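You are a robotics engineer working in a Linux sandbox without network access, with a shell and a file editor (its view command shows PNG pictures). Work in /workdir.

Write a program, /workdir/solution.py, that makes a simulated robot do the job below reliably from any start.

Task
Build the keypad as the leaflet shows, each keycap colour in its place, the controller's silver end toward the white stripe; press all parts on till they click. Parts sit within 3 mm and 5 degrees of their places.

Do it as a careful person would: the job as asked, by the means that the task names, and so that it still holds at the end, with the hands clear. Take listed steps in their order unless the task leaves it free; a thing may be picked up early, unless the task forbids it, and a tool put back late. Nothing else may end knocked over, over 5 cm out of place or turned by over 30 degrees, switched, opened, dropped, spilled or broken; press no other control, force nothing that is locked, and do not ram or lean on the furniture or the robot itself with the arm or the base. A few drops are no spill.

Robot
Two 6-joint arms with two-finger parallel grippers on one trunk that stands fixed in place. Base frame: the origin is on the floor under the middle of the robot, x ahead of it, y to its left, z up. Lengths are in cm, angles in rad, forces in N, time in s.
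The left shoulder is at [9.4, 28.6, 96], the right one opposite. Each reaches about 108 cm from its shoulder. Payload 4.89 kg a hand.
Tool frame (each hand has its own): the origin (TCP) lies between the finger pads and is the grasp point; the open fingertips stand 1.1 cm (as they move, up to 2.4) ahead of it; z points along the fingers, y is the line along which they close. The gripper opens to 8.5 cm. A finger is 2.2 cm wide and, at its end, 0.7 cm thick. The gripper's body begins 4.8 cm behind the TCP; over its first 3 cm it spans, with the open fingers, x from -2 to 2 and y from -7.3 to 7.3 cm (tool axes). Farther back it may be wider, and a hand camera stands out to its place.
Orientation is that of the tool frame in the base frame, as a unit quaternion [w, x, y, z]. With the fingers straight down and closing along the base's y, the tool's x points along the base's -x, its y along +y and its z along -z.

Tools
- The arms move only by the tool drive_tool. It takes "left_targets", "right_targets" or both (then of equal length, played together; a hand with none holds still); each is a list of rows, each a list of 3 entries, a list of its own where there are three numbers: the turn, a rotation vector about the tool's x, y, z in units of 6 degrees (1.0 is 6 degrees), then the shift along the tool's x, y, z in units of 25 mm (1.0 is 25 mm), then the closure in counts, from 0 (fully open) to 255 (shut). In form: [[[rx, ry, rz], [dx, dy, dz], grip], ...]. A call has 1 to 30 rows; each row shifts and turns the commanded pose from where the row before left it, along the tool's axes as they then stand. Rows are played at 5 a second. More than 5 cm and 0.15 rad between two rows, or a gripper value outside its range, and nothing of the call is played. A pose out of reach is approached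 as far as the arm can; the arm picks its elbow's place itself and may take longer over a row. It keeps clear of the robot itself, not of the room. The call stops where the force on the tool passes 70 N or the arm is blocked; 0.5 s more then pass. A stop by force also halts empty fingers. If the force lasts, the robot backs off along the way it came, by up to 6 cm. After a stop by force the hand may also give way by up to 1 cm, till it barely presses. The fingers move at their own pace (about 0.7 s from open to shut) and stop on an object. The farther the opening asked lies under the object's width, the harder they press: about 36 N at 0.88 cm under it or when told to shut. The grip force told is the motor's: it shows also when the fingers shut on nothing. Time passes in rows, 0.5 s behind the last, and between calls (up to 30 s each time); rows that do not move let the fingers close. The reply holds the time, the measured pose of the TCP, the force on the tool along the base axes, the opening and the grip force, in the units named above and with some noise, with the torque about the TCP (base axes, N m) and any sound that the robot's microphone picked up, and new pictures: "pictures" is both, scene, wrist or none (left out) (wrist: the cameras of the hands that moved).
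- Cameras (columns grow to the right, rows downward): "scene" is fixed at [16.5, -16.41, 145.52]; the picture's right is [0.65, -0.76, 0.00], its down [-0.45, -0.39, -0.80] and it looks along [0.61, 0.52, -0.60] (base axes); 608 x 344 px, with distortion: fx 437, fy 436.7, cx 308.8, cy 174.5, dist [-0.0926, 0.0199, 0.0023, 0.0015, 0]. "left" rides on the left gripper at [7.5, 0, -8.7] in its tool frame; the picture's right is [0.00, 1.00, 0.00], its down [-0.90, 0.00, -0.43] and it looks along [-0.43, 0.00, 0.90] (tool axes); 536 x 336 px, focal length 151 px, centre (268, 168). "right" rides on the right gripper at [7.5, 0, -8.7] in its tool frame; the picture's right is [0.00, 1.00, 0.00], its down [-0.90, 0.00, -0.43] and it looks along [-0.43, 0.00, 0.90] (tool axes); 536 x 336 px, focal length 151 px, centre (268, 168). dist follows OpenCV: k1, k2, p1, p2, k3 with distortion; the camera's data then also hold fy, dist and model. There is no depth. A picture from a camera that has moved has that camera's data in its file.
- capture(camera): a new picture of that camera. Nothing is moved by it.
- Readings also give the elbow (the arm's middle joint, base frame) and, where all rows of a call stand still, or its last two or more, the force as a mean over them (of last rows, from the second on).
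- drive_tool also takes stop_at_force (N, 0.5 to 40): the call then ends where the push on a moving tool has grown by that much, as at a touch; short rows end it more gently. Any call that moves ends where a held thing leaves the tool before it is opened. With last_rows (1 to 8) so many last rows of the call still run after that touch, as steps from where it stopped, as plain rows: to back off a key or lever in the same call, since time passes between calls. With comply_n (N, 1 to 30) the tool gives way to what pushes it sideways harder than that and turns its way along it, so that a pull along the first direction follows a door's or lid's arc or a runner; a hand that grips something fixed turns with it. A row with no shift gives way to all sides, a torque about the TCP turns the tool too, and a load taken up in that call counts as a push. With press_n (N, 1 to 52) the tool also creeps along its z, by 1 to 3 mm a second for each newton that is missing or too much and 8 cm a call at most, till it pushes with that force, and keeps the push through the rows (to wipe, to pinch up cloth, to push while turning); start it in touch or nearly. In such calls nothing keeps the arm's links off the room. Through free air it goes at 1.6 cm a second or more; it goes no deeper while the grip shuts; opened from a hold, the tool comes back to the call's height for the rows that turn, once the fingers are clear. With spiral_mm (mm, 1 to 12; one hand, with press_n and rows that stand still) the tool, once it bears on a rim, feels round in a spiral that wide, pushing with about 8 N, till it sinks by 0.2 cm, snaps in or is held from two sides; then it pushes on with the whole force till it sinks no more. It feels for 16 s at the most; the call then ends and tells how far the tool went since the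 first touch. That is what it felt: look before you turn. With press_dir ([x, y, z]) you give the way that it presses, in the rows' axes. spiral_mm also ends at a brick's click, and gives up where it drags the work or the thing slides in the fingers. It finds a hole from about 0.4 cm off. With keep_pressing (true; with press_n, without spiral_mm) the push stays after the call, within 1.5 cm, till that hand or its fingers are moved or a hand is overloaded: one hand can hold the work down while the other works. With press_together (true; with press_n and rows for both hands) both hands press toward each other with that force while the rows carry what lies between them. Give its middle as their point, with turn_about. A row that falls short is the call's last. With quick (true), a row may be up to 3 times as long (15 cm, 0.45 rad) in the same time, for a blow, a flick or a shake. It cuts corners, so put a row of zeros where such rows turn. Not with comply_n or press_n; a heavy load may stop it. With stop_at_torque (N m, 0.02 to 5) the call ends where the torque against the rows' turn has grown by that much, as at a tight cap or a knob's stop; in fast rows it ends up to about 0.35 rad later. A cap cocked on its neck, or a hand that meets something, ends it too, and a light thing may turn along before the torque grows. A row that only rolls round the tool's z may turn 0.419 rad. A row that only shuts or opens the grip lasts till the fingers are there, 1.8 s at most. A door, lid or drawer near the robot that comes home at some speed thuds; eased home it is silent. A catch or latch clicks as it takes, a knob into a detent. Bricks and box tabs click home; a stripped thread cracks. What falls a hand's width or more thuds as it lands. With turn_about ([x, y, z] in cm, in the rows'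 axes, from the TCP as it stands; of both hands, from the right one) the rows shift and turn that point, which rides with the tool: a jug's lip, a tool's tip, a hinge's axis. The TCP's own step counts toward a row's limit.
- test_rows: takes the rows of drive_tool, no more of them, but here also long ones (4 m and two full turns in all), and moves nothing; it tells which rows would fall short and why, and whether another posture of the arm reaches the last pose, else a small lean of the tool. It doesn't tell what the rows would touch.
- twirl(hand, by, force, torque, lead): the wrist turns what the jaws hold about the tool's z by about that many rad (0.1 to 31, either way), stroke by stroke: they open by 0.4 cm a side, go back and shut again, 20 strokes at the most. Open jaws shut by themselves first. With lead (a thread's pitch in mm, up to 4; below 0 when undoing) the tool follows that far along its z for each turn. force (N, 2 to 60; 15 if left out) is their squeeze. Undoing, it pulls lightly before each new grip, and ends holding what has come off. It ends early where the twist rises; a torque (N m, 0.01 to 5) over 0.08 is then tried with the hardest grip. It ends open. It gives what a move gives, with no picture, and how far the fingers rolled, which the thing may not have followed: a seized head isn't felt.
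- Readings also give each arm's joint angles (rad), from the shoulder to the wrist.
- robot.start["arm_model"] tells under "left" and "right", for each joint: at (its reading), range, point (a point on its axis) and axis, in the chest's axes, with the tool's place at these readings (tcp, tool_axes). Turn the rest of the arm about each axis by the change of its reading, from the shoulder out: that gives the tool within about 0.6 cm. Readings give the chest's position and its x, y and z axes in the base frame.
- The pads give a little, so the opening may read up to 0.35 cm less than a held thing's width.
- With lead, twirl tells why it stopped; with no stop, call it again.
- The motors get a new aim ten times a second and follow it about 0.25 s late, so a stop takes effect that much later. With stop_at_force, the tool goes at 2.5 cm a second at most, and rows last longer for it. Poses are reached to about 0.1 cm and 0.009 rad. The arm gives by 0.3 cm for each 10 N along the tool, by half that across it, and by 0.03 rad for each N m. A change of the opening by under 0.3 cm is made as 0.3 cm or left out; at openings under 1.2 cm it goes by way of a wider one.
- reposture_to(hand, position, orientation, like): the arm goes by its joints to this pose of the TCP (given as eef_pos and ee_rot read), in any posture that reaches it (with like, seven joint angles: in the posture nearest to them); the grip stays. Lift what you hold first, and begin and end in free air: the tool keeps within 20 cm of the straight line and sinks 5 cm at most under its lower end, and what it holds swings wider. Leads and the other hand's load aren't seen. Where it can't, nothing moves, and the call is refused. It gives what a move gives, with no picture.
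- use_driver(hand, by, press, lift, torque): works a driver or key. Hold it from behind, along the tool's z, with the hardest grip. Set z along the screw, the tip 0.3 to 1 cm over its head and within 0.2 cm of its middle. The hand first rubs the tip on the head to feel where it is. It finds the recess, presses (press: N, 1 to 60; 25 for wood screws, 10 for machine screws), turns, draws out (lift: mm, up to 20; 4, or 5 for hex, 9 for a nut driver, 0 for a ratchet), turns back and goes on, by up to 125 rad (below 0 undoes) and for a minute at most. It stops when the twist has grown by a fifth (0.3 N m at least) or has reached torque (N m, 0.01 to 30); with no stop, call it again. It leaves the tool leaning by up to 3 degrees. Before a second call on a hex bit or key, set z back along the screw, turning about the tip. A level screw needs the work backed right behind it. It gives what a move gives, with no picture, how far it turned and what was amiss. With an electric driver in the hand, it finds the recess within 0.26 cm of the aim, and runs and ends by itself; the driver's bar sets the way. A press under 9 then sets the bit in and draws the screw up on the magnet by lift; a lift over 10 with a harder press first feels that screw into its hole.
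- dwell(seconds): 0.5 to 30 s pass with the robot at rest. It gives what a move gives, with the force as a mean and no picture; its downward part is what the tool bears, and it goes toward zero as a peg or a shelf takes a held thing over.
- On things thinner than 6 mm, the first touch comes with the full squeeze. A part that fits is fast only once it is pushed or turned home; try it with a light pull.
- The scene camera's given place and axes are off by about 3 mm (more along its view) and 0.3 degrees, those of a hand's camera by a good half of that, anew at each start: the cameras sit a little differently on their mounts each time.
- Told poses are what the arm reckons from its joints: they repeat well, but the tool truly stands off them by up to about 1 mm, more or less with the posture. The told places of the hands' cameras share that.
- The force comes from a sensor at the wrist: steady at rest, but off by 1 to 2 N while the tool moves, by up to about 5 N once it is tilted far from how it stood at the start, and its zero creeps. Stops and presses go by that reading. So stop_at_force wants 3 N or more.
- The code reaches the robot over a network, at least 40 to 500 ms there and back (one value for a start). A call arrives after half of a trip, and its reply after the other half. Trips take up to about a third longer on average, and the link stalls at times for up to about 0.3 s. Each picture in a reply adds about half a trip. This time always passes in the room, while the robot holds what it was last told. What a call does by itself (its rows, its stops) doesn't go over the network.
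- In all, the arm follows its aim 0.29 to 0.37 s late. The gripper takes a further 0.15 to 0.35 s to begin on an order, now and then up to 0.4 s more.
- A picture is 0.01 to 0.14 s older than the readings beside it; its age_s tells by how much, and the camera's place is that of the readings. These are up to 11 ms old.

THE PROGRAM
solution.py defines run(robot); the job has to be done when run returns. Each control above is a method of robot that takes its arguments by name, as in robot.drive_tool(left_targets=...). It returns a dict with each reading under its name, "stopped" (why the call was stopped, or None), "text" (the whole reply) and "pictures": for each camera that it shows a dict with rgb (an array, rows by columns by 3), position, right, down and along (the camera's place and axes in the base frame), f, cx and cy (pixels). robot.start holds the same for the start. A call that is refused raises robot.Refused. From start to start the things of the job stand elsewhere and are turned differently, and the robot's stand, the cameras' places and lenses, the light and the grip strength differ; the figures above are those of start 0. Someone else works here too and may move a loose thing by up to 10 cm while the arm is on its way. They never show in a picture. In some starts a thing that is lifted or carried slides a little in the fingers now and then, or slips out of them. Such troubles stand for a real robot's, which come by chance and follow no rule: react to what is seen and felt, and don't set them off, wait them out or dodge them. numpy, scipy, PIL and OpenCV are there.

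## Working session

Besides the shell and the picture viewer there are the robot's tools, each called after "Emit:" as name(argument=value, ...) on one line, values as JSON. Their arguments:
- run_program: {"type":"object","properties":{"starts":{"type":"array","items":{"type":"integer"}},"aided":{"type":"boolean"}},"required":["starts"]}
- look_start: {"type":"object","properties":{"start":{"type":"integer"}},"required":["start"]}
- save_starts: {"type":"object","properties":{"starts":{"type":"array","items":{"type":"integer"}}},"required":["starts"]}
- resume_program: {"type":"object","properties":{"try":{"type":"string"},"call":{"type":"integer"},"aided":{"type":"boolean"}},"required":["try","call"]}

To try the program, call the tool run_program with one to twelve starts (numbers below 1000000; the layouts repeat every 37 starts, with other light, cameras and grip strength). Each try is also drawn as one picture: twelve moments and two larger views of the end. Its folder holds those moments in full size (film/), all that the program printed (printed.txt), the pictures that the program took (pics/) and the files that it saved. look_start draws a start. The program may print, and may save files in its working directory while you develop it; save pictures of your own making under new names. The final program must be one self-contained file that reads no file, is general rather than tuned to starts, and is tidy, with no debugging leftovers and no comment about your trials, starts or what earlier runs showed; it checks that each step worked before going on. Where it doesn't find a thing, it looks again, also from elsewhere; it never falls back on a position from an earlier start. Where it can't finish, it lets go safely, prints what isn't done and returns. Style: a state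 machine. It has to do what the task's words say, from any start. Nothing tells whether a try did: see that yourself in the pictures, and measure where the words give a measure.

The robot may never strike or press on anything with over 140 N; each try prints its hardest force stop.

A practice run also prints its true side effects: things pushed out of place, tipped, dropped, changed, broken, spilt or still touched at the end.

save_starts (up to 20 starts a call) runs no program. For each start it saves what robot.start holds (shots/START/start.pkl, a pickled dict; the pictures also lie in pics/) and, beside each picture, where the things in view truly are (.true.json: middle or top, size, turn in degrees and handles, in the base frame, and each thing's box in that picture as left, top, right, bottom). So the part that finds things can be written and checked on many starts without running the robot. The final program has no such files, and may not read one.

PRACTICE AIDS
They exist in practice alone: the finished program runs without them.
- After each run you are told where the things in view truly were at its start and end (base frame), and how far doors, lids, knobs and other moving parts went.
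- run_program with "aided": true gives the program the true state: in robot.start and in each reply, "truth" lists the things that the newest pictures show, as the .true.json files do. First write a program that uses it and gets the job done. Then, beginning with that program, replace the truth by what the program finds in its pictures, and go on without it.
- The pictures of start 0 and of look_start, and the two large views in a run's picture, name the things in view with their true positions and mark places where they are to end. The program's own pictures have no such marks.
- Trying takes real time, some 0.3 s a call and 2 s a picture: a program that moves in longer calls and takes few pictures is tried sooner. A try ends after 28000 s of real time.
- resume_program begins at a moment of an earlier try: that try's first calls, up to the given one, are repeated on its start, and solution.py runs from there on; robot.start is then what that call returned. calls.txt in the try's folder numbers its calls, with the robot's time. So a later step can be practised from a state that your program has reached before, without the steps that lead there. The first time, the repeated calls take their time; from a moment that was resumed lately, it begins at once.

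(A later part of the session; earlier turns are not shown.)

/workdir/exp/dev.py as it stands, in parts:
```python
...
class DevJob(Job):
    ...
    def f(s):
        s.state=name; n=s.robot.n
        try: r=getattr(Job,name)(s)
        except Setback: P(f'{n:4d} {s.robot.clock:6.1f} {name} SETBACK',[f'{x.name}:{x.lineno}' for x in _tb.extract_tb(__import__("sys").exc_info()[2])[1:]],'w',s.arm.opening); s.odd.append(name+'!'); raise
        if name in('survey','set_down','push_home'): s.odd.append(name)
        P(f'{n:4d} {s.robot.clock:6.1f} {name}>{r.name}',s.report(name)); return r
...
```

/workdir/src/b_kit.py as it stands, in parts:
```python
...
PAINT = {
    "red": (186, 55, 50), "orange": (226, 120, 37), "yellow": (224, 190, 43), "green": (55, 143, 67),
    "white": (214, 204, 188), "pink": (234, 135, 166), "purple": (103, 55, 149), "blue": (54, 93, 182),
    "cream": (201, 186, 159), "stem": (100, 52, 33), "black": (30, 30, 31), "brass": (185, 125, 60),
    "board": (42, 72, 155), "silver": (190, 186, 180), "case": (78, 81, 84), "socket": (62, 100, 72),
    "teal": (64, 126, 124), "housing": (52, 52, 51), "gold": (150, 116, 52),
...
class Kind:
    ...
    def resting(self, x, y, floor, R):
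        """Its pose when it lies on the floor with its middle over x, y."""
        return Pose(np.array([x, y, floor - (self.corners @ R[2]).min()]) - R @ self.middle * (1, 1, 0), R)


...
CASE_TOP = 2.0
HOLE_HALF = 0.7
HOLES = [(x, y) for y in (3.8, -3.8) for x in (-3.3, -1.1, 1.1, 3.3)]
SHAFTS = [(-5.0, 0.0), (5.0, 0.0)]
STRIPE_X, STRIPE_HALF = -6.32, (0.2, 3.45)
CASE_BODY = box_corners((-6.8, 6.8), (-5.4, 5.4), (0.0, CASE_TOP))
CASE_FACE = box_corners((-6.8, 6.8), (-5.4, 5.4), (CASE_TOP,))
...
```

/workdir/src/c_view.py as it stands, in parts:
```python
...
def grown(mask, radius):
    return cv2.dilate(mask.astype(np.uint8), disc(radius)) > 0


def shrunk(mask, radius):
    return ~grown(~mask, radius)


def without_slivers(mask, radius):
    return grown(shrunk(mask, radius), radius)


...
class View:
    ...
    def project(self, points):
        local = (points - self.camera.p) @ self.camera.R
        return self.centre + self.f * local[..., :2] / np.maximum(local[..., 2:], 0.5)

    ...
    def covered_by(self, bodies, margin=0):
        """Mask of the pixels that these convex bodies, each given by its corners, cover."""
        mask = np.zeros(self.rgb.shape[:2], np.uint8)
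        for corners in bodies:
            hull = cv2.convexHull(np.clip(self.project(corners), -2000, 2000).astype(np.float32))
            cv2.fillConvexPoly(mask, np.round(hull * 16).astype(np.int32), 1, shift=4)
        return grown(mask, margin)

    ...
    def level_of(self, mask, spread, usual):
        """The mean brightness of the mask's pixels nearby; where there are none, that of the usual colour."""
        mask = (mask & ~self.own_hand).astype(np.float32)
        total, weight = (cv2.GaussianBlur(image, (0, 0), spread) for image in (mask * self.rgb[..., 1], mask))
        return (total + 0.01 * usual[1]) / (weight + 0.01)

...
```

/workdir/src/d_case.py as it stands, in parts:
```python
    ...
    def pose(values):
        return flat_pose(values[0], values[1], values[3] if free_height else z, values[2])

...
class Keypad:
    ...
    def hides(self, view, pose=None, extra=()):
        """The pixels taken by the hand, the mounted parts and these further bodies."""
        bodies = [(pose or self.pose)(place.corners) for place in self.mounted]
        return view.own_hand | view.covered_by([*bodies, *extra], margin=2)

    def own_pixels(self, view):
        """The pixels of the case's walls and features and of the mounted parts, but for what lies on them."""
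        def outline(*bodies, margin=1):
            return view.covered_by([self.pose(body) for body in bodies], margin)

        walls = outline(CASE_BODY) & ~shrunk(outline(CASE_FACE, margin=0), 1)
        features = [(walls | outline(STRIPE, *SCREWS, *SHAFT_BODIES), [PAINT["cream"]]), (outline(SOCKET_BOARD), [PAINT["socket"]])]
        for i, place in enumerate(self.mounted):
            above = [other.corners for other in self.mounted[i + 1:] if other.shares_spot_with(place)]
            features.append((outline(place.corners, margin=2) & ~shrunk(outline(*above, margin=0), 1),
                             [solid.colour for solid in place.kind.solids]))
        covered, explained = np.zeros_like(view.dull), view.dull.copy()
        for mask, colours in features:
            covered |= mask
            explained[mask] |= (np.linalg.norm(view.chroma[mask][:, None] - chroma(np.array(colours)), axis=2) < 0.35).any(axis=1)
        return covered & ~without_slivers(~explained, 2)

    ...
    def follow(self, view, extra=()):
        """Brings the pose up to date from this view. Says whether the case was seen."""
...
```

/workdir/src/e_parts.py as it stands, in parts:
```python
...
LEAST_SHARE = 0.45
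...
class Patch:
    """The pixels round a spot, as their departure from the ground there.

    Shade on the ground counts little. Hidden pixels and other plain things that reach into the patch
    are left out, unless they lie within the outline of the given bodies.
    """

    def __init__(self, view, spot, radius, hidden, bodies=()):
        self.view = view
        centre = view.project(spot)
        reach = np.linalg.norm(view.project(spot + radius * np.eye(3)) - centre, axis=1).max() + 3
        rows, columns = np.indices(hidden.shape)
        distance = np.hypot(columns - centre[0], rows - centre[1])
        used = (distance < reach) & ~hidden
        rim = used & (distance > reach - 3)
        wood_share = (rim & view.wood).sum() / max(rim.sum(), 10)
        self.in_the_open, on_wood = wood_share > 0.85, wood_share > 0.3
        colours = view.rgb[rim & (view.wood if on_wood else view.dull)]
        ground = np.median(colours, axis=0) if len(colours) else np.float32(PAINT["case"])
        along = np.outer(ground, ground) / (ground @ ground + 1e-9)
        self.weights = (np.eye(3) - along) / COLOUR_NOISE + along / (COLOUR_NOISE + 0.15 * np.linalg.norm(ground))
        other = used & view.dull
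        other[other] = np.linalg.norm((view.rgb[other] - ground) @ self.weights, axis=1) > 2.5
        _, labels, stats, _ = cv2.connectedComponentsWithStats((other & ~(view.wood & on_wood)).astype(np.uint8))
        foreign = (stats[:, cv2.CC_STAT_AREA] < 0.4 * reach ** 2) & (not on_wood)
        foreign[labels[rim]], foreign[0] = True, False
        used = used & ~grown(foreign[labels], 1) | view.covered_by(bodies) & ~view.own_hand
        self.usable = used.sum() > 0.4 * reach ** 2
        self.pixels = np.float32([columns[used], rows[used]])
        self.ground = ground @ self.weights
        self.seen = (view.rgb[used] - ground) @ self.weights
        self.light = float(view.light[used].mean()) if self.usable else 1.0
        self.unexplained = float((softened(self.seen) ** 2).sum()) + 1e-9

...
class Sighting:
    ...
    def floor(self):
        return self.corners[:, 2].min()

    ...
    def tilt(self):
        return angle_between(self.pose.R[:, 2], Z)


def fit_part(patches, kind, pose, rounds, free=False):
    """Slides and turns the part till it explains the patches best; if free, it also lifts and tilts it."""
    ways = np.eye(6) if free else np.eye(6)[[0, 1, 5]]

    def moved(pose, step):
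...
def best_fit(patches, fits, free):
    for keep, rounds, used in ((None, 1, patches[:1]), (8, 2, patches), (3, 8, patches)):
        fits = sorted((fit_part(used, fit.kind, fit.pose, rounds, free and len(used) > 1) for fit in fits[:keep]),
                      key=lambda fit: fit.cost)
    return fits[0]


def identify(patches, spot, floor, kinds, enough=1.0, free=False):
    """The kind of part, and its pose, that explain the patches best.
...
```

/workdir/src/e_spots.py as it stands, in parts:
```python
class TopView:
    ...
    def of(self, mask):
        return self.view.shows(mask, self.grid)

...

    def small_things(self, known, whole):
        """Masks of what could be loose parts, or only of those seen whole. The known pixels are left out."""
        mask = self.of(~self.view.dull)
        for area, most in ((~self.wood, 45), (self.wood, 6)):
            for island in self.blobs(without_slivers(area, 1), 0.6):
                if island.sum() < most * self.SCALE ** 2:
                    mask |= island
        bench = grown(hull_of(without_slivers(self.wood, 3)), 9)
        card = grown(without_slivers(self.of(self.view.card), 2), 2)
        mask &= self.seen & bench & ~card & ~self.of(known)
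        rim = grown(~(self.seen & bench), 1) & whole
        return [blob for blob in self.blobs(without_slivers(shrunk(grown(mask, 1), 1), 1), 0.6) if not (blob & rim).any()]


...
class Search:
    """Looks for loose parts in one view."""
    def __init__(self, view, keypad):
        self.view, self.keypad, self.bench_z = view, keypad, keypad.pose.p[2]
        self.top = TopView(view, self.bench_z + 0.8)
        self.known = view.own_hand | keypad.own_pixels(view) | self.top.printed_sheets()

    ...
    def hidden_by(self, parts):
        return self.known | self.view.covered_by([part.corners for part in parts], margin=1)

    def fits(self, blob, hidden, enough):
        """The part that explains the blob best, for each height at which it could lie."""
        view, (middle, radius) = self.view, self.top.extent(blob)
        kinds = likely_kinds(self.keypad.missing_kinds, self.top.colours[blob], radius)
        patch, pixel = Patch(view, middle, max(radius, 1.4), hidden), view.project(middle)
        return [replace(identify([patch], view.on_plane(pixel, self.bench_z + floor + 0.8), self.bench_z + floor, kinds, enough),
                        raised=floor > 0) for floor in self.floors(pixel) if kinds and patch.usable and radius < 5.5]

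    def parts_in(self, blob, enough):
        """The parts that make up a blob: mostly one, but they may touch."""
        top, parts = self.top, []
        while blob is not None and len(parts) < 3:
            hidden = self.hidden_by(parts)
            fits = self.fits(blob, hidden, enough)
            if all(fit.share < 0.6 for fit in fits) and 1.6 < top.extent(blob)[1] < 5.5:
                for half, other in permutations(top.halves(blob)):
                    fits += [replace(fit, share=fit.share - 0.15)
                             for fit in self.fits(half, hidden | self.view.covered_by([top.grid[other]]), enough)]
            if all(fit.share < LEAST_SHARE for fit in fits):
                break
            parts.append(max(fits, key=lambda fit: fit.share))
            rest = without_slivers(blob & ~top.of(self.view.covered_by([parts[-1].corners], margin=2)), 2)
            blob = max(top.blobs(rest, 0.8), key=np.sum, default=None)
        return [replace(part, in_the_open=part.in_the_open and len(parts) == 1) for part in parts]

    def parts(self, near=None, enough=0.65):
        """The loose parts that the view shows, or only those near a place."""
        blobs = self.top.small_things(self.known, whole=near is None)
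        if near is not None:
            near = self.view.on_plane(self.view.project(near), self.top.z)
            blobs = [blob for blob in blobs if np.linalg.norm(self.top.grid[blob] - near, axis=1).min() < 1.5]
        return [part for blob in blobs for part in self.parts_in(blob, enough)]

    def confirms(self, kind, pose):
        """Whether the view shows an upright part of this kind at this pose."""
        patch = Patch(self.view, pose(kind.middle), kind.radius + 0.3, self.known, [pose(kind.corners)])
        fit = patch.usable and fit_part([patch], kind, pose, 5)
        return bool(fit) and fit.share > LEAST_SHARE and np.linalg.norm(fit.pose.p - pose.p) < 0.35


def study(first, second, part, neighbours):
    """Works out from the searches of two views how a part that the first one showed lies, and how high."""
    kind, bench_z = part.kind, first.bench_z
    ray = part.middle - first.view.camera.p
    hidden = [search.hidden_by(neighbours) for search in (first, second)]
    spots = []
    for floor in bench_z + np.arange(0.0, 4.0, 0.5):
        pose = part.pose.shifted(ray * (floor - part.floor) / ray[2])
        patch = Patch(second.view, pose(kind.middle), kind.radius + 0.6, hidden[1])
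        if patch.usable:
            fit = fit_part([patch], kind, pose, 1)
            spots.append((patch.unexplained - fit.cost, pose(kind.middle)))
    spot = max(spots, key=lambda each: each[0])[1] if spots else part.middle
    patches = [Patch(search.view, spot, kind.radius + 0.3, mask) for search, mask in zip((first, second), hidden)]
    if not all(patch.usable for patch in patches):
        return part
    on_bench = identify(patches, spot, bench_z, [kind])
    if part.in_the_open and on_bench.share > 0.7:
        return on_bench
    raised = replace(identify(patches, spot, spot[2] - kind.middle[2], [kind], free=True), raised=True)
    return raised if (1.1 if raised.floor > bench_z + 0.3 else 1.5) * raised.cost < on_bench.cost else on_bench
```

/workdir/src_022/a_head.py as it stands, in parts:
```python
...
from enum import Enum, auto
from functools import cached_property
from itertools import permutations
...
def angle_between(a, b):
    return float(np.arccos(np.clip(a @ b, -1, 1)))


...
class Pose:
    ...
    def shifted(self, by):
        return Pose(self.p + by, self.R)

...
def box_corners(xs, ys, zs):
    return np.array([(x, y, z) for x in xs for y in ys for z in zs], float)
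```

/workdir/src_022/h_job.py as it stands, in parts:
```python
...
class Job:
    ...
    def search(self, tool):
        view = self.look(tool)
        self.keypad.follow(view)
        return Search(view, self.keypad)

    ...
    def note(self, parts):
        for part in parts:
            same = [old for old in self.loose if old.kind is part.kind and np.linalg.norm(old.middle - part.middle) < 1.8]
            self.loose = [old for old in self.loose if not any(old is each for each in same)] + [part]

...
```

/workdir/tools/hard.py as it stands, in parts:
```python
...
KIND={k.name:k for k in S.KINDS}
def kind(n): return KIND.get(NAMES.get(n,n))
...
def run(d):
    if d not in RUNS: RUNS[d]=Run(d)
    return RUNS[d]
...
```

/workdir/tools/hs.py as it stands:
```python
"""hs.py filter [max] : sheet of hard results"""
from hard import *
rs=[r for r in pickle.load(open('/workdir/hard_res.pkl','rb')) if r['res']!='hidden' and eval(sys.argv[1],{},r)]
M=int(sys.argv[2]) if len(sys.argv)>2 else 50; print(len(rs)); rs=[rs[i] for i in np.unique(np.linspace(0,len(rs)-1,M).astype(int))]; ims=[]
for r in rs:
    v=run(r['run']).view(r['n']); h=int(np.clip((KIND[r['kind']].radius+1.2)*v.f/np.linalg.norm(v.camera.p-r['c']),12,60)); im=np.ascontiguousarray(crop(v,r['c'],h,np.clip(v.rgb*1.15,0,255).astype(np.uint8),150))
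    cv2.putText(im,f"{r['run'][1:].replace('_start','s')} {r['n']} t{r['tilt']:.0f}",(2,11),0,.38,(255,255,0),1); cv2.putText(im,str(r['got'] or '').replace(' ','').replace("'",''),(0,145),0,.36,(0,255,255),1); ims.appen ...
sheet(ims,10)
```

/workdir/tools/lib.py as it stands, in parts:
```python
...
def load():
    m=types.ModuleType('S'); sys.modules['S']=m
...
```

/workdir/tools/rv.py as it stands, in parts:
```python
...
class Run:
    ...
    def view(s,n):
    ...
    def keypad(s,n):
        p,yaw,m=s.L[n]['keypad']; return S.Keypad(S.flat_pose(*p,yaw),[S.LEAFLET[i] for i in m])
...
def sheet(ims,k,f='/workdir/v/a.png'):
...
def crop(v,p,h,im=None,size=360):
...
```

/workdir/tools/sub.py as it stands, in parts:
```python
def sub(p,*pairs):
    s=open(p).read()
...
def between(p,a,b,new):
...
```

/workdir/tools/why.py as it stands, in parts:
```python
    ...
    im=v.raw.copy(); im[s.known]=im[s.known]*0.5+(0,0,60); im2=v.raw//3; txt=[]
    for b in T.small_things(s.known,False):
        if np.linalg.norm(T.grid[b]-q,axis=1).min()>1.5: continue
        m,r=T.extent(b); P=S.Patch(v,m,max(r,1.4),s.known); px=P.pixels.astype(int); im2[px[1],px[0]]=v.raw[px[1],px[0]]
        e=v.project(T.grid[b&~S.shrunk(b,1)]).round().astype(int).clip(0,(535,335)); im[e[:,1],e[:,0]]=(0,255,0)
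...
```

View /workdir/v/a.png

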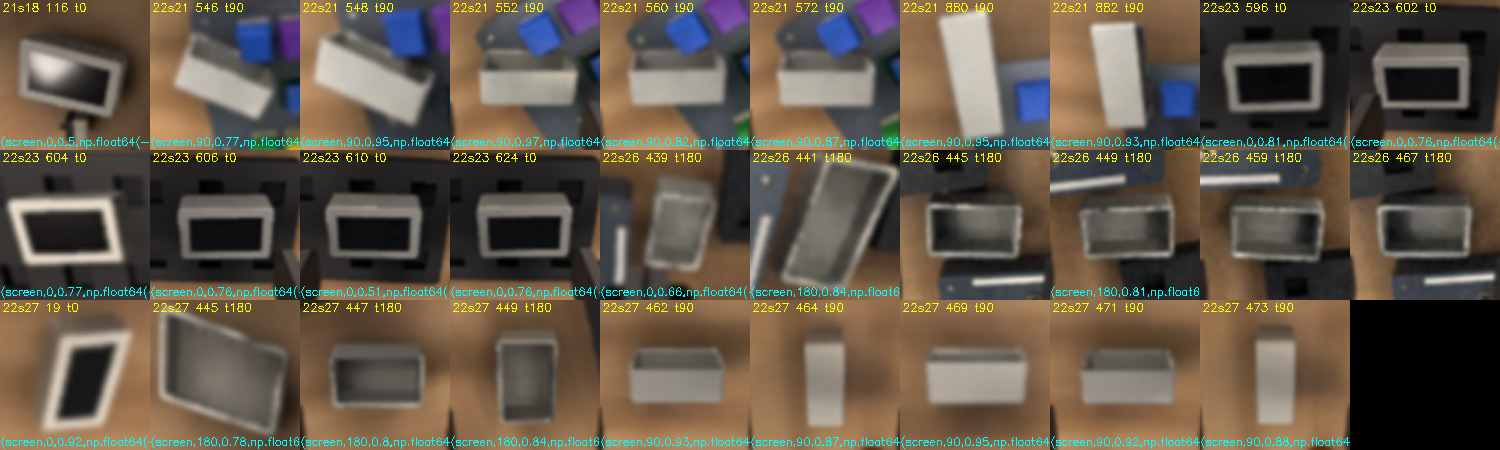

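```bash
cd /workdir/tools && cat > pairs.py <<'EOF'
"""pairs.py [filter] : two-view study on hard cases"""
from hard import *
H=[o for o in pickle.load(open('/workdir/hard.pkl','rb')) if o['close'] and o['hard']]
PAIRS=[]; seen=collections.Counter()
for a in H:
    for b in H:
        if a['run']==b['run'] and b['n']==a['n']+2 and np.linalg.norm(a['c']-b['c'])<0.1:
            key=(a['run'],tuple(a['c'].round(0))); seen[key]+=1
            if seen[key]<2: PAIRS.append(a)
def two(o,ret=False):
    R=run(o['run']); K=KIND[o['kind']]; ss=[]
    for n in(o['n'],o['n']+2):
        v=R.view(n); k=R.keypad(n); k.follow(v); ss.append(S.Search(v,k))
    A=ss[0].parts(o['c'],1.0); P=[p for p in A if p.kind is K]
    if not P: return dict(o,res='none',got=None)
    p=min(P,key=lambda p:np.linalg.norm(p.middle-o['c'])); q=S.study(*ss,p,[x for x in A if x is not p]); e=q.middle-o['c']
    r=dict(o,res='ok',e=e,dt=np.degrees(q.tilt)-o['tilt'],raised=q.raised,share=q.share,opn=q.in_the_open,got=(round(np.degrees(q.tilt)),round(q.share,2),q.raised,float(np.linalg.norm(e).round(1))))
    return (r,ss,q) if ret else r
if __name__=='__main__':
    L=[o for o in PAIRS if eval(sys.argv[1] if len(sys.argv)>1 else '1',{},o)]
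    with mp.Pool(2) as p: rs=p.map(two,L,2)
    pickle.dump(rs,open('/workdir/hard_res.pkl','wb')); ok=[r for r in rs if r['res']=='ok']
    for name,g in(('open',[r for r in ok if r['opn']]),('tight',[r for r in ok if not r['opn']])):
        if g: print(name,len(g),'xy',np.quantile([np.hypot(*r['e'][:2]) for r in g],[.5,.9,1]),'z',np.quantile([abs(r['e'][2]) for r in g],[.5,.9,1]),'tiltbad',sum(abs(r['dt'])>20 for r in g),'share %.2f'%np.mean([r['share'] for r in g]))
    for r in rs:
        if r['res']!='ok' or abs(r['dt'])>20 or np.linalg.norm(r['e'])>0.35: print(' ',r['run'][1:],r['n'],r['kind'][:6],r['c'],r['tilt'],r['got'],r.get('e'))
EOF
export OMP_NUM_THREADS=1 OPENBLAS_NUM_THREADS=1; time python pairs.py
```

```text
open 108 xy [0.1  0.17 0.24] z [0.05 0.11 0.16] tiltbad 0 share 0.82
tight 25 xy [0.13 0.18 0.92] z [0.04 0.16 1.05] tiltbad 1 share 0.86
  19_start6 38 switch [82.9 33.5 76.8] 73 (61, 0.82, True, 0.4) [ 0.02  0.36 -0.01]
  19_start6 232 switch [81.7 33.3 76.8] 102 (57, 0.39, True, 1.4) [0.12 0.92 1.05]
  22_start22 736 switch [68.9 48.5 74.8] 141 None None
  22_start29 703 contro [76.6 28.7 77.5] 128 None None
real	2m56.357s
user	5m45.347s
sys	0m0.648s
```

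```bash
cd /workdir/tools && python why.py 022s22 734 68.9,48.5,74.8 022s22 736 68.9,48.5,74.8 022s22 738 68.9,48.5,74.8 022s24 325 72.8,31.6,74.8 022s24 430 72.8,31.6,74.8 019s6 163 81.7,33.3,76.8 019s6 210 81.7,33.3,76.8 019s6 220 81.7,33.3,76.8 019s6 234 81.7,33.3,76.8 022s29 528 75.8,29,77.7 022s29 530 75.8,29,77.7 022s26 445 77.5,44.7,75 2>&1 | cut -c1-330
```

```text
022s22 734 recover ["r1.3 ['switch', 'knob'] usable True knob t0 z74.0 s0.86 sight0.89", "r0.8 ['switch'] usable True switch t0 z74.0 s0.15 sight0.32"] => [('knob', [67.3, 47.6, 74.9], 0, 0.86)]
022s22 736 approach ["r1.3 ['switch', 'knob'] usable True knob t0 z74.0 s0.87 sight0.91", "r0.6 ['switch'] usable True switch t102 z74.0 s0.16 sight0.29"] => [('knob', [67.2, 47.6, 74.9], 0, 0.87)]
022s22 738 approach ["r1.3 ['switch', 'knob'] usable True knob t0 z74.0 s0.87 sight0.94"] => [('knob', [67.2, 47.7, 74.9], 0, 0.87)]
022s24 325 approach [] => []
022s24 430 approach [] => []
019s6 163 recover ["r0.5 ['switch'] usable True switch t72 z76.0 s0.47 sight0.32"] => [('switch', [81.9, 33.8, 76.8], 72, 0.47)]
019s6 210 survey ["r0.5 ['switch'] usable True switch t72 z76.0 s0.34 sight0.26"] => []
019s6 220 approach [] => []
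019s6 234 approach [] => []
022s29 528 recover ["r1.3 ['contro'] usable True contro t0 z76.0 s0.32 sight0.37 contro t90 z77.5 s0.37 sight0.43"] => []
022s29 530 survey ["r1.3 ['contro'] usable True contro t90 z76.0 s0.33 sight0.35 contro t90 z77.5 s0.30 sight0.31"] => []
022s26 445 approach ["r2.4 ['screen'] usable True screen t0 z73.9 s0.19 sight0.14"] => []
```

View /workdir/v/a.png

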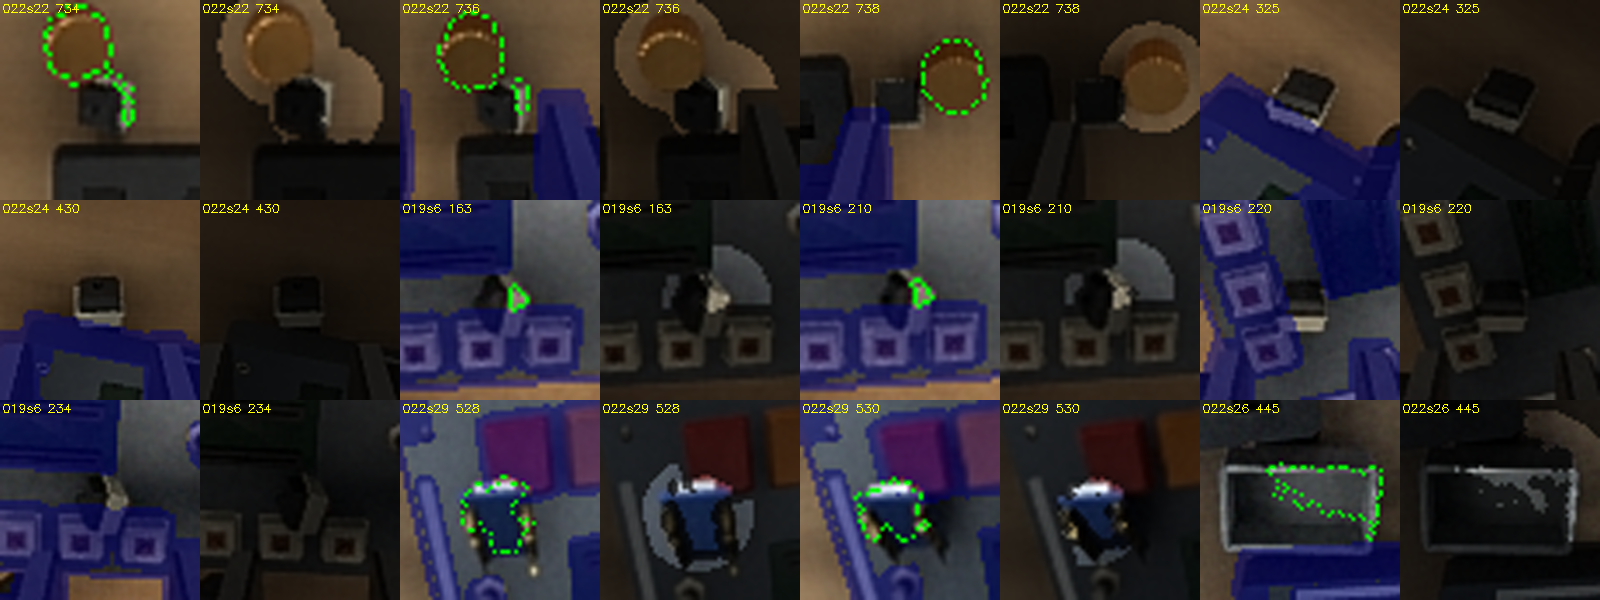

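```bash
cd /workdir/tools && python - <<'EOF'
from sub import *
sub('/workdir/src/e_parts.py',
('''    Shade on the ground counts little. Hidden pixels and other plain things that reach into the patch
    are left out, unless they lie within the outline of the given bodies.
    """

    def __init__(self, view, spot, radius, hidden, bodies=()):''','''    Shade on the ground counts little. Other plain things that reach into the patch are left out,
    but for the pixels that are presumed to be the part's own.
    """

    def __init__(self, view, spot, radius, hidden, own=False):'''),
('''        used = used & ~grown(foreign[labels], 1) | view.covered_by(bodies) & ~view.own_hand
''','''        used &= ~grown(foreign[labels], 1) | own
'''),
('''    for keep, rounds, used in ((None, 1, patches[:1]), (8, 2, patches), (3, 8, patches)):
        fits = sorted((fit_part(used, fit.kind, fit.pose, rounds, free and len(used) > 1) for fit in fits[:keep]),
                      key=lambda fit: fit.cost)
''','''    for keep, rounds, used, freed in ((None, 1, patches[:1], False), (8, 2, patches, free), (3, 8, patches, free)):
        fits = sorted((fit_part(used, fit.kind, fit.pose, rounds, freed) for fit in fits[:keep]), key=lambda fit: fit.cost)
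'''))
sub('/workdir/src/e_spots.py',
('''        mask = self.of(~self.view.dull)
''','''        jutting = ~self.wood & ~grown(without_slivers(~self.wood, 8), 1)
        mask = self.of(~self.view.dull) | without_slivers(jutting & self.seen, 2)
'''),
('''        patch, pixel = Patch(view, middle, max(radius, 1.4), hidden), view.project(middle)
''','''        patch, pixel = Patch(view, middle, max(radius, 1.4), hidden, view.covered_by([self.top.grid[blob]])), view.project(middle)
'''),
('''    def parts_in(self, blob, enough):''','''    def patch_round(self, part, neighbours=()):
        """A patch that holds all the pixels within the part's outline, whatever else they were put down to."""
        own = self.view.covered_by([part.corners]) & ~self.view.own_hand
        return Patch(self.view, part.middle, part.kind.radius + 0.4, self.hidden_by(neighbours) & ~own, own)

    def refit(self, part, neighbours=()):
        """Fits a part anew, at about the place where it is thought to be."""
        patch = self.patch_round(part, neighbours)
        if patch.usable:
            fit = identify([patch], part.middle, part.floor, [part.kind], free=part.raised)
            if self.known[self.view.covered_by([fit.corners])].mean() < 0.5:
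                return replace(fit, share=fit.share - 0.15, raised=part.raised)
        return replace(part, share=0.0)

    def parts_in(self, blob, enough):'''),
('''            if all(fit.share < LEAST_SHARE for fit in fits):
''','''            if all(fit.share < LEAST_SHARE for fit in fits):
                fits = [self.refit(fit, parts) for fit in fits if fit.share > 0.12]
            if all(fit.share < LEAST_SHARE for fit in fits):
'''),
('''        patch = Patch(self.view, pose(kind.middle), kind.radius + 0.3, self.known, [pose(kind.corners)])
''','''        patch = self.patch_round(Sighting(kind, pose))
'''))
EOF
python why.py 022s22 734 68.9,48.5,74.8 022s22 736 68.9,48.5,74.8 022s22 738 68.9,48.5,74.8 022s24 325 72.8,31.6,74.8 022s24 430 72.8,31.6,74.8 019s6 163 81.7,33.3,76.8 019s6 210 81.7,33.3,76.8 019s6 220 81.7,33.3,76.8 019s6 234 81.7,33.3,76.8 022s29 528 75.8,29,77.7 022s29 530 75.8,29,77.7 022s26 445 77.5,44.7,75 2>&1 | cut -c1-330
```

```text
022s22 734 recover ["r2.2 ['switch', 'knob'] usable True knob t0 z74.0 s0.48 sight0.93"] => [('knob', [67.3, 47.6, 74.9], 0, 0.74), ('switch', [69.1, 48.5, 74.8], 140, 0.8)]
022s22 736 approach ["r2.3 ['switch', 'knob'] usable True knob t0 z74.0 s0.52 sight0.91"] => [('knob', [67.2, 47.6, 74.9], 0, 0.75), ('switch', [68.9, 48.4, 74.8], 140, 0.89)]
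022s22 738 approach ["r2.1 ['switch', 'knob'] usable True knob t0 z74.0 s0.54 sight0.95"] => [('knob', [67.2, 47.7, 74.9], 0, 0.74), ('switch', [69.0, 48.7, 74.8], 102, 0.61)]
022s24 325 approach ["r1.0 ['switch', 'white ', 'contro'] usable True switch t102 z73.9 s0.83 sight0.81"] => [('switch', [72.8, 31.6, 74.7], 102, 0.83)]
022s24 430 approach ["r1.0 ['switch', 'white ', 'contro'] usable True switch t102 z73.9 s0.82 sight0.99"] => [('switch', [72.8, 31.6, 74.7], 102, 0.82)]
019s6 163 recover ["r0.5 ['switch'] usable True switch t72 z76.0 s0.47 sight0.32"] => [('switch', [81.9, 33.8, 76.8], 72, 0.47)]
019s6 210 survey ["r0.5 ['switch'] usable True switch t72 z76.0 s0.38 sight0.24"] => []
019s6 220 approach [] => []
019s6 234 approach [] => []
022s29 528 recover ["r1.3 ['contro'] usable True contro t180 z76.0 s0.53 sight0.36 contro t90 z77.5 s0.43 sight0.36"] => [('contro', [77.4, 28.9, 76.6], 180, 0.53)]
022s29 530 survey ["r1.3 ['contro'] usable True contro t90 z76.0 s0.41 sight0.36 contro t0 z77.5 s0.22 sight0.24"] => []
022s26 445 approach ["r2.4 ['screen'] usable True screen t180 z73.9 s0.58 sight0.14"] => [('screen', [77.4, 44.8, 74.9], 180, 0.58)]
```

```bash
cd /workdir/tools && cat > t34.py <<'EOF'
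from hard import *
ims=[]
for d,n,K,c,fl in [('019_start6',163,'switch',(81.9,33.8,76.8),76),('019_start6',210,'switch',(81.9,33.8,76.8),76),('019_start6',220,'switch',(81.9,33.8,76.8),76),('019_start6',232,'switch',(81.9,33.8,76.8),76),('019_start6',234,'switch',(81.9,33.8,76.8),76),('022_start29',528,'controller',(77.4,28.9,76.6),76),('022_start29',530,'controller',(77.4,28.9,76.6),76),('022_start26',459,'screen',(77.5,44.7,75),74),('022_start26',467,'screen',(77.5,44.7,75),74)]:
    R=run(d); v=R.view(n); k=R.keypad(n); k.follow(v); s=S.Search(v,k); K=KIND[K]
    p=S.Sighting(K,K.resting(c[0],c[1],fl,np.eye(3)),raised=fl>75); t=time.time(); f=s.refit(p); f2=s.refit(f)
    print(d,n,f.middle,round(np.degrees(f.tilt)),round(f.share,2),f2.middle,round(np.degrees(f2.tilt)),round(f2.share,2),round(time.time()-t,1))
    im=crop(v,c,35,np.clip(v.rgb*1.3,0,255).astype(np.uint8),280); cc=v.project(np.array(c,float)).round()
    for so in K.solids: cv2.polylines(im,[cv2.convexHull(((v.project(f.pose(so.corners))-cc+35.5)*4).astype(np.int32))],True,(255,0,255),1)
    ims.append(im)
sheet(ims,5)
EOF
python t34.py
```

```text
019_start6 163 [81.9 33.8 76.9] 0 0.0 [81.9 33.8 76.9] 0 0.0 1.3
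019_start6 210 [81.9 33.8 76.9] 0 0.0 [81.9 33.8 76.9] 0 0.0 1.3
019_start6 220 [81.85 33.44 76.78] 92 0.6 [81.71 32.75 77.97] 96 0.7 1.4
019_start6 232 [81.75 35.23 79.64] 72 0.66 [81.78 35.48 80.12] 74 0.61 1.3
019_start6 234 [81.9 33.8 76.9] 0 0.0 [81.9 33.8 76.9] 0 0.0 1.2
022_start29 528 [76.68 28.9  76.77] 128 0.47 [76.57 29.   77.54] 127 0.53 2.6
022_start29 530 [77.51 28.3  74.96] 43 0.12 [77.25 28.36 73.39] 38 0.16 2.3
022_start26 459 [77.36 44.72 74.95] 180 0.63 [77.36 44.73 74.95] 180 0.63 0.6
022_start26 467 [77.4  44.76 74.95] 180 0.6 [77.4  44.76 74.95] 180 0.61 0.6
```

View /workdir/v/a.png

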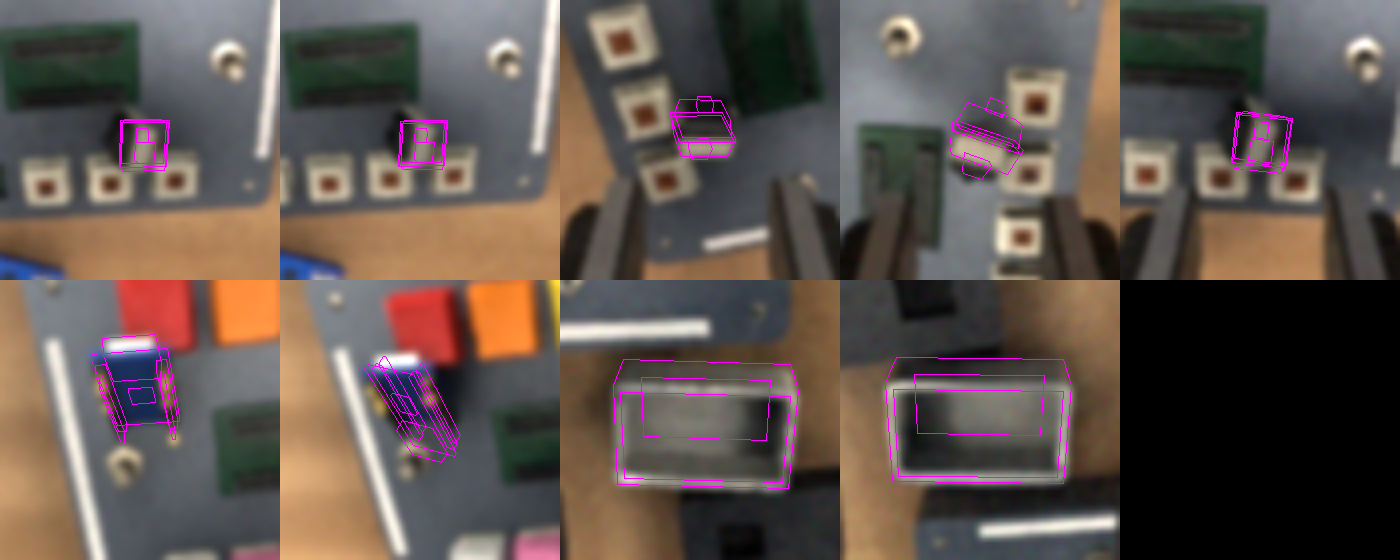

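```bash
cd /workdir/tools && python - <<'EOF'
from sub import *
sub('/workdir/src/b_kit.py',
('''SHAFTS = [(-5.0, 0.0), (5.0, 0.0)]
''','''HOLE_RIMS = [box_corners((x - HOLE_HALF, x + HOLE_HALF), (y - HOLE_HALF, y + HOLE_HALF), (CASE_TOP,)) for x, y in HOLES]
SHAFTS = [(-5.0, 0.0), (5.0, 0.0)]
'''))
sub('/workdir/src/d_case.py',
('''    def own_pixels(self, view):
        """The pixels of the case's walls and features and of the mounted parts, but for what lies on them."""
        def outline(*bodies, margin=1):
            return view.covered_by([self.pose(body) for body in bodies], margin)

''','''    def outline(self, view, *bodies, margin=1):
        return view.covered_by([self.pose(body) for body in bodies], margin)

    def blots(self, view):
        """The pixels on the case's top, beside its holes, that are far darker than it."""
        top = shrunk(self.outline(view, CASE_FACE), 3) & ~self.outline(view, *HOLE_RIMS)
        return top & (view.rgb[..., 1] < 0.5 * view.level_of(view.case_grey, 12, PAINT["case"]))

    def own_pixels(self, view):
        """The pixels of the case's walls and features and of the mounted parts, but for what lies on them."""
        outline = partial(self.outline, view)
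'''))
sub('/workdir/src/a_head.py',('import cached_property','import cached_property, partial'))
sub('/workdir/src/e_parts.py',
('''        return angle_between(self.pose.R[:, 2], Z)
''','''        return angle_between(self.pose.R[:, 2], Z)

    def at_floor(self, floor, view):
        """The same, moved along the view's line of sight till it lies on that floor."""
        ray = self.middle - view.camera.p
        return replace(self, pose=self.pose.shifted(ray * (floor - self.floor) / ray[2]))
'''))
sub('/workdir/src/e_spots.py',
('''    def small_things(self, known, whole):
        """Masks of what could be loose parts, or only of those seen whole. The known pixels are left out."""
''','''    def small_things(self, odd, known, whole):
        """Masks of what could be loose parts, or only of those seen whole, given the pixels that are odd or known."""
'''),
('''self.of(~self.view.dull) | without''','''self.of(odd) | without'''),
('''        self.known = view.own_hand |''','''        self.odd = ~view.dull | keypad.blots(view)
        self.known = view.own_hand |'''),
('self.top.small_things(self.known, whole','self.top.small_things(self.odd, self.known, whole'),
('''    ray = part.middle - first.view.camera.p
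''',''),
('''        pose = part.pose.shifted(ray * (floor - part.floor) / ray[2])
''','''        pose = part.at_floor(floor, first.view).pose
'''))
between('/workdir/src/e_spots.py','    def patch_round(','    def parts_in(','''    def patch_round(self, part, hidden):
        """A patch in which all pixels within the part's outline count, but for the hidden ones."""
        own = self.view.covered_by([part.corners]) & ~hidden
        return Patch(self.view, part.middle, part.kind.radius + 0.4, (self.known | hidden) & ~own, own)

    def refit(self, part, neighbours=()):
        """Fits a part anew where it is thought to be. That proves less than finding it, so its share is less."""
        hidden = self.keypad.hides(self.view) & self.known | self.view.covered_by([each.corners for each in neighbours])
        for _ in range(2):
            patch = self.patch_round(part, hidden)
            if not patch.usable:
                return replace(part, share=0.0)
            fit = identify([patch], part.middle, part.floor, [part.kind], free=part.raised)
            part = replace(fit.at_floor(part.floor, self.view), share=fit.share - 0.1, raised=part.raised)
        return part

''')
sub('/workdir/src/e_spots.py',('self.patch_round(Sighting(kind, pose))','self.patch_round(Sighting(kind, pose), self.view.own_hand)'))
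sub('/workdir/tools/why.py',('T.small_things(s.known,False)','T.small_things(s.odd,s.known,False)'),('S.Patch(v,m,max(r,1.4),s.known)','S.Patch(v,m,max(r,1.4),s.known,v.covered_by([T.grid[b]]))'))
EOF
python why.py 019s6 163 81.7,33.3,76.8 019s6 210 81.7,33.3,76.8 019s6 220 81.7,33.3,76.8 019s6 234 81.7,33.3,76.8 022s29 528 75.8,29,77.7 022s29 530 75.8,29,77.7 022s26 445 77.5,44.7,75 2>&1 | cut -c1-330; python t34.py
```

```text
019s6 163 recover ["r1.0 ['switch', 'white ', 'contro'] usable True switch t102 z76.0 s0.73 sight0.47"] => [('switch', [81.8, 33.3, 76.8], 102, 0.73)]
019s6 210 survey ["r1.0 ['switch', 'white ', 'contro'] usable True switch t102 z76.0 s0.76 sight0.50"] => [('switch', [81.7, 33.3, 76.8], 102, 0.76)]
019s6 220 approach ["r0.7 ['switch', 'white '] usable True switch t102 z76.0 s0.84 sight0.60"] => [('switch', [81.6, 33.3, 76.8], 102, 0.84)]
019s6 234 approach ["r1.7 ['switch', 'white ', 'contro', 'screen'] usable True switch t102 z76.0 s0.56 sight0.50"] => [('switch', [81.7, 33.3, 76.8], 102, 0.56)]
022s29 528 recover ["r1.4 ['contro', 'screen'] usable True contro t180 z76.0 s0.41 sight0.57"] => []
022s29 530 survey ["r1.9 ['contro', 'screen'] usable True contro t0 z76.0 s0.19 sight0.63"] => [('contro', [76.8, 29.1, 77.4], 135, 0.68)]
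022s26 445 approach ["r2.4 ['screen'] usable True screen t180 z73.9 s0.58 sight0.37"] => [('screen', [77.4, 44.8, 74.9], 180, 0.58)]
019_start6 163 [81.8  33.32 76.84] 97 0.7 [81.82 33.32 76.83] 97 0.68 2.7
019_start6 210 [81.71 33.29 76.78] 98 0.66 [81.81 33.23 76.8 ] 94 0.57 3.1
019_start6 220 [81.69 33.28 76.83] 106 0.73 [81.72 33.29 76.84] 105 0.75 2.9
019_start6 232 [81.82 33.66 76.84] 57 0.71 [82.39 34.22 77.08] 73 0.38 3.0
019_start6 234 [81.76 33.35 76.82] 98 0.43 [81.74 33.34 76.81] 97 0.5 2.7
022_start29 528 [76.58 29.   77.52] 128 0.53 [76.58 29.   77.52] 128 0.51 6.1
022_start29 530 [77.15 29.21 77.27] 144 0.57 [76.27 29.76 76.98] 34 0.18 5.7
022_start26 459 [77.36 44.73 74.95] 180 0.68 [77.36 44.73 74.95] 180 0.68 1.5
022_start26 467 [77.4  44.76 74.95] 180 0.66 [77.4  44.76 74.95] 180 0.66 1.5
```

```bash
cd /workdir/tools && cat > fp.py <<'EOF'
"""fp.py runprefix step : sightings in dev looks that match no part that was gripped in that run"""
from hard import *
import re
def gripped(d):
    out=[];kind=None
    for l in open(f'/workdir/runs/{d}/note.txt'):
        if m:=re.search(r'choose>APPROACH (.*?) at .*\[(.*?)\]',l): kind=m[1]; guess=np.array(m[2].split(),float)
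        if m:=re.search(r'approach>GRIP \[(.*?)\]',l): out+=[(kind,np.array(m[1].split(),float)),(kind,guess)]
        if 'approach>CHOOSE' in l: out.append((kind,guess))
    return out
def job(a):
    d,n=a; R=run(d); v=R.view(n); k=R.keypad(n); k.follow(v); t=time.process_time(); P=S.Search(v,k).parts(); G=gripped(d); out=[]
    for p in P:
        if not any(kn==p.kind.name and np.linalg.norm((c-p.middle)[:2])<1.5 for kn,c in G): out.append(dict(run=d,n=n,kind=p.kind.name,c=p.middle,tilt=np.degrees(p.tilt),res='fp',got=(p.kind.name[:6],round(p.share,2),p.raised)))
    return out,len(P),time.process_time()-t
if __name__=='__main__':
    A=[]
    for d in sorted(glob.glob(f'/workdir/runs/{sys.argv[1]}*/looks.pkl')):
        d=d.split('/')[-2]; A+=[(d,n) for n,l in Run(d).L.items() if l['state'] in('approach','recover','survey','push_home') and np.any(l['err'])]
    A=A[::int(sys.argv[2])]
    with mp.Pool(2) as p: rs=p.map(job,A,4)
    F=[x for r in rs for x in r[0]]; pickle.dump(F,open('/workdir/hard_res.pkl','wb')); print(len(A),'views',sum(r[1] for r in rs),'sightings',len(F),'false; cpu',np.quantile([r[2] for r in rs],[.5,.9,1]))
EOF
export OMP_NUM_THREADS=1 OPENBLAS_NUM_THREADS=1; time python fp.py 021 2; python hs.py 1 50
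```

```text
223 views 767 sightings 55 false; cpu [ 0.98  8.32 24.99]
55
real	5m26.553s
user	10m32.862s
sys	0m0.724s
```

View /workdir/v/a.png

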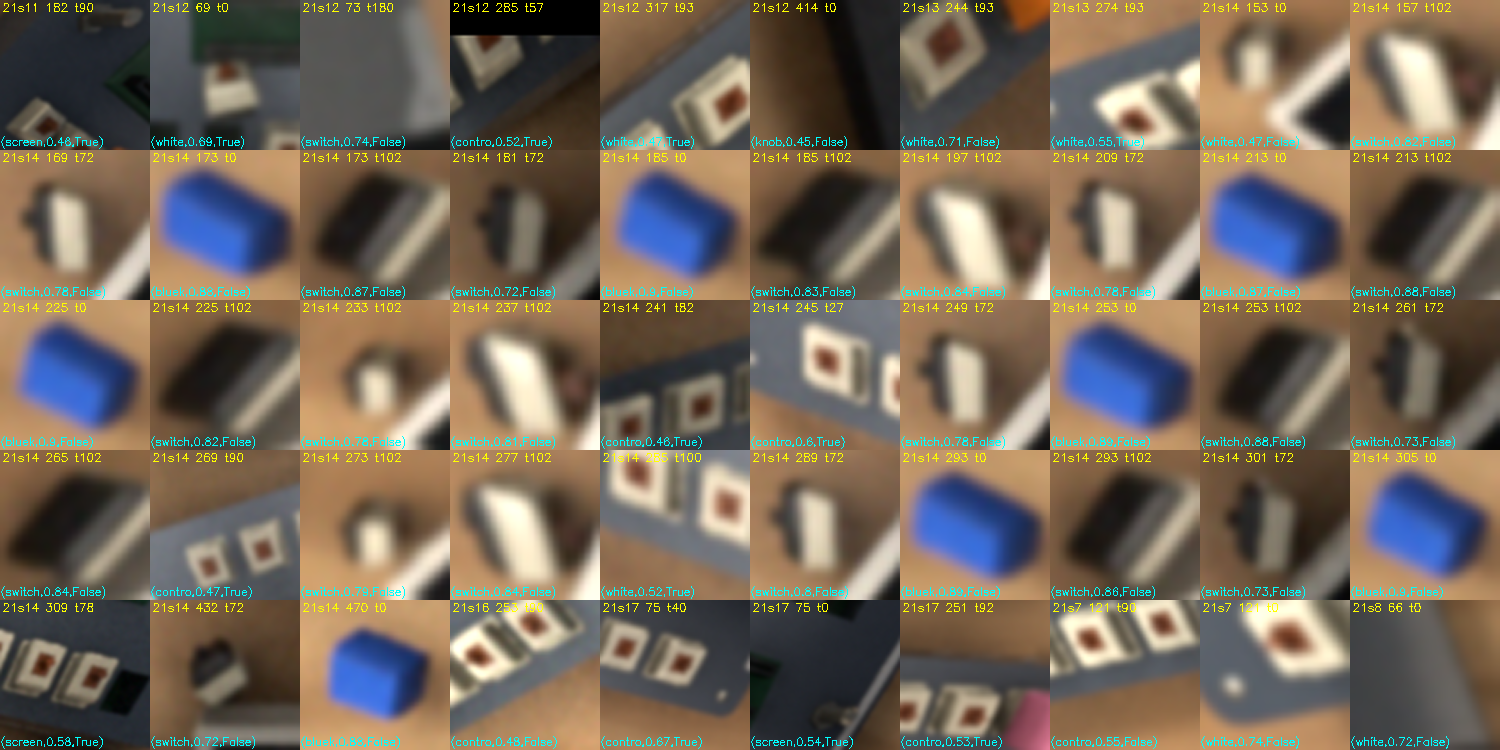

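```bash
cd /workdir/tools && python - <<'EOF' > /tmp/args
import pickle
F=pickle.load(open('/workdir/hard_res.pkl','rb'))
want={('021_start14',245),('021_start14',269),('021_start17',75),('021_start13',244),('021_start7',121),('021_start12',73),('021_start8',66),('021_start12',69),('021_start11',182),('021_start12',414)}
print(' '.join(f"{f['run']} {f['n']} {','.join('%.1f'%x for x in f['c'])}" for f in F if (f['run'],f['n']) in want))
EOF
python why.py $(cat /tmp/args) | cut -c1-300
```

```text
021_start11 182 approach ["r3.3 ['white ', 'contro', 'screen'] usable True screen t90 z76.0 s0.46 sight0.31"] => [('screen', [82.2, 30.3, 78.4], 90, 0.46)]
021_start12 69 recover ["r1.0 ['switch', 'white ', 'contro'] usable True switch t72 z76.0 s0.93 sight0.77"] => [('switch', [81.8, 40.4, 76.7], 72, 0.93)]
021_start12 73 approach ["r1.0 ['switch', 'white ', 'contro'] usable True switch t0 z74.0 s0.33 sight0.26"] => [('switch', [59.5, 38.9, 74.9], 180, 0.74)]
021_start12 414 approach ["r1.9 ['knob'] usable True knob t0 z74.0 s0.45 sight0.53"] => [('knob', [79.0, 59.9, 74.8], 0, 0.45)]
021_start13 244 approach ["r2.1 ['white ', 'contro', 'screen'] usable True contro t0 z74.0 s0.43 sight0.36 contro t0 z76.0 s0.38 sight0.30 contro t90 z77.5 s0.37 sight0.29"] => [('white ', [85.6, 33.5, 74.8], 93, 0.71)]
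021_start14 245 survey ["r1.3 ['switch', 'white ', 'contro'] usable True contro t90 z73.9 s0.32 sight0.20 contro t90 z75.9 s0.28 sight0.18 contro t0 z77.4 s0.21 sight0.14"] => [('contro', [75.6, 34.5, 77.2], 27, 0.6)]
021_start14 269 survey ["r1.4 ['switch', 'white ', 'contro', 'screen'] usable True contro t90 z75.9 s0.47 sight0.32"] => [('contro', [66.7, 33.0, 77.6], 90, 0.47)]
021_start17 75 approach ["r1.3 ['switch', 'white ', 'contro'] usable True contro t0 z74.0 s0.29 sight0.18 contro t90 z76.0 s0.27 sight0.17 contro t90 z77.5 s0.21 sight0.13"] => [('contro', [82.1, 34.3, 77.5], 40, 0.67)]
021_start17 75 approach ["r3.5 ['switch', 'white ', 'contro', 'screen'] usable True screen t0 z76.0 s0.54 sight0.37"] => [('screen', [76.9, 35.0, 76.9], 0, 0.54)]
021_start7 121 approach ["r5.3 ['switch', 'white ', 'contro', 'screen'] usable True contro t0 z73.9 s0.04 sight0.27 white  t0 z75.9 s0.04 sight0.26 white  t0 z77.4 s0.04 sight0.23"] => [('contro', [92.6, 37.5, 74.8], 90, 0.55), ('white ', [92.3, 30.8, 74.5], 0, 0.74)]
021_start7 121 approach ["r5.3 ['switch', 'white ', 'contro', 'screen'] usable True contro t0 z73.9 s0.04 sight0.27 white  t0 z75.9 s0.04 sight0.26 white  t0 z77.4 s0.04 sight0.23"] => [('contro', [92.6, 37.5, 74.8], 90, 0.55), ('white ', [92.3, 30.8, 74.5], 0, 0.74)]
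021_start8 66 recover ["r0.9 ['switch', 'white ', 'contro'] usable True white  t0 z74.0 s0.20 sight0.20"] => [('white ', [112.6, 51.5, 74.6], 0, 0.7)]
021_start8 66 recover ["r0.9 ['switch', 'white ', 'contro'] usable True white  t0 z74.0 s0.26 sight0.21"] => [('white ', [114.7, 51.6, 74.6], 0, 0.72)]
```

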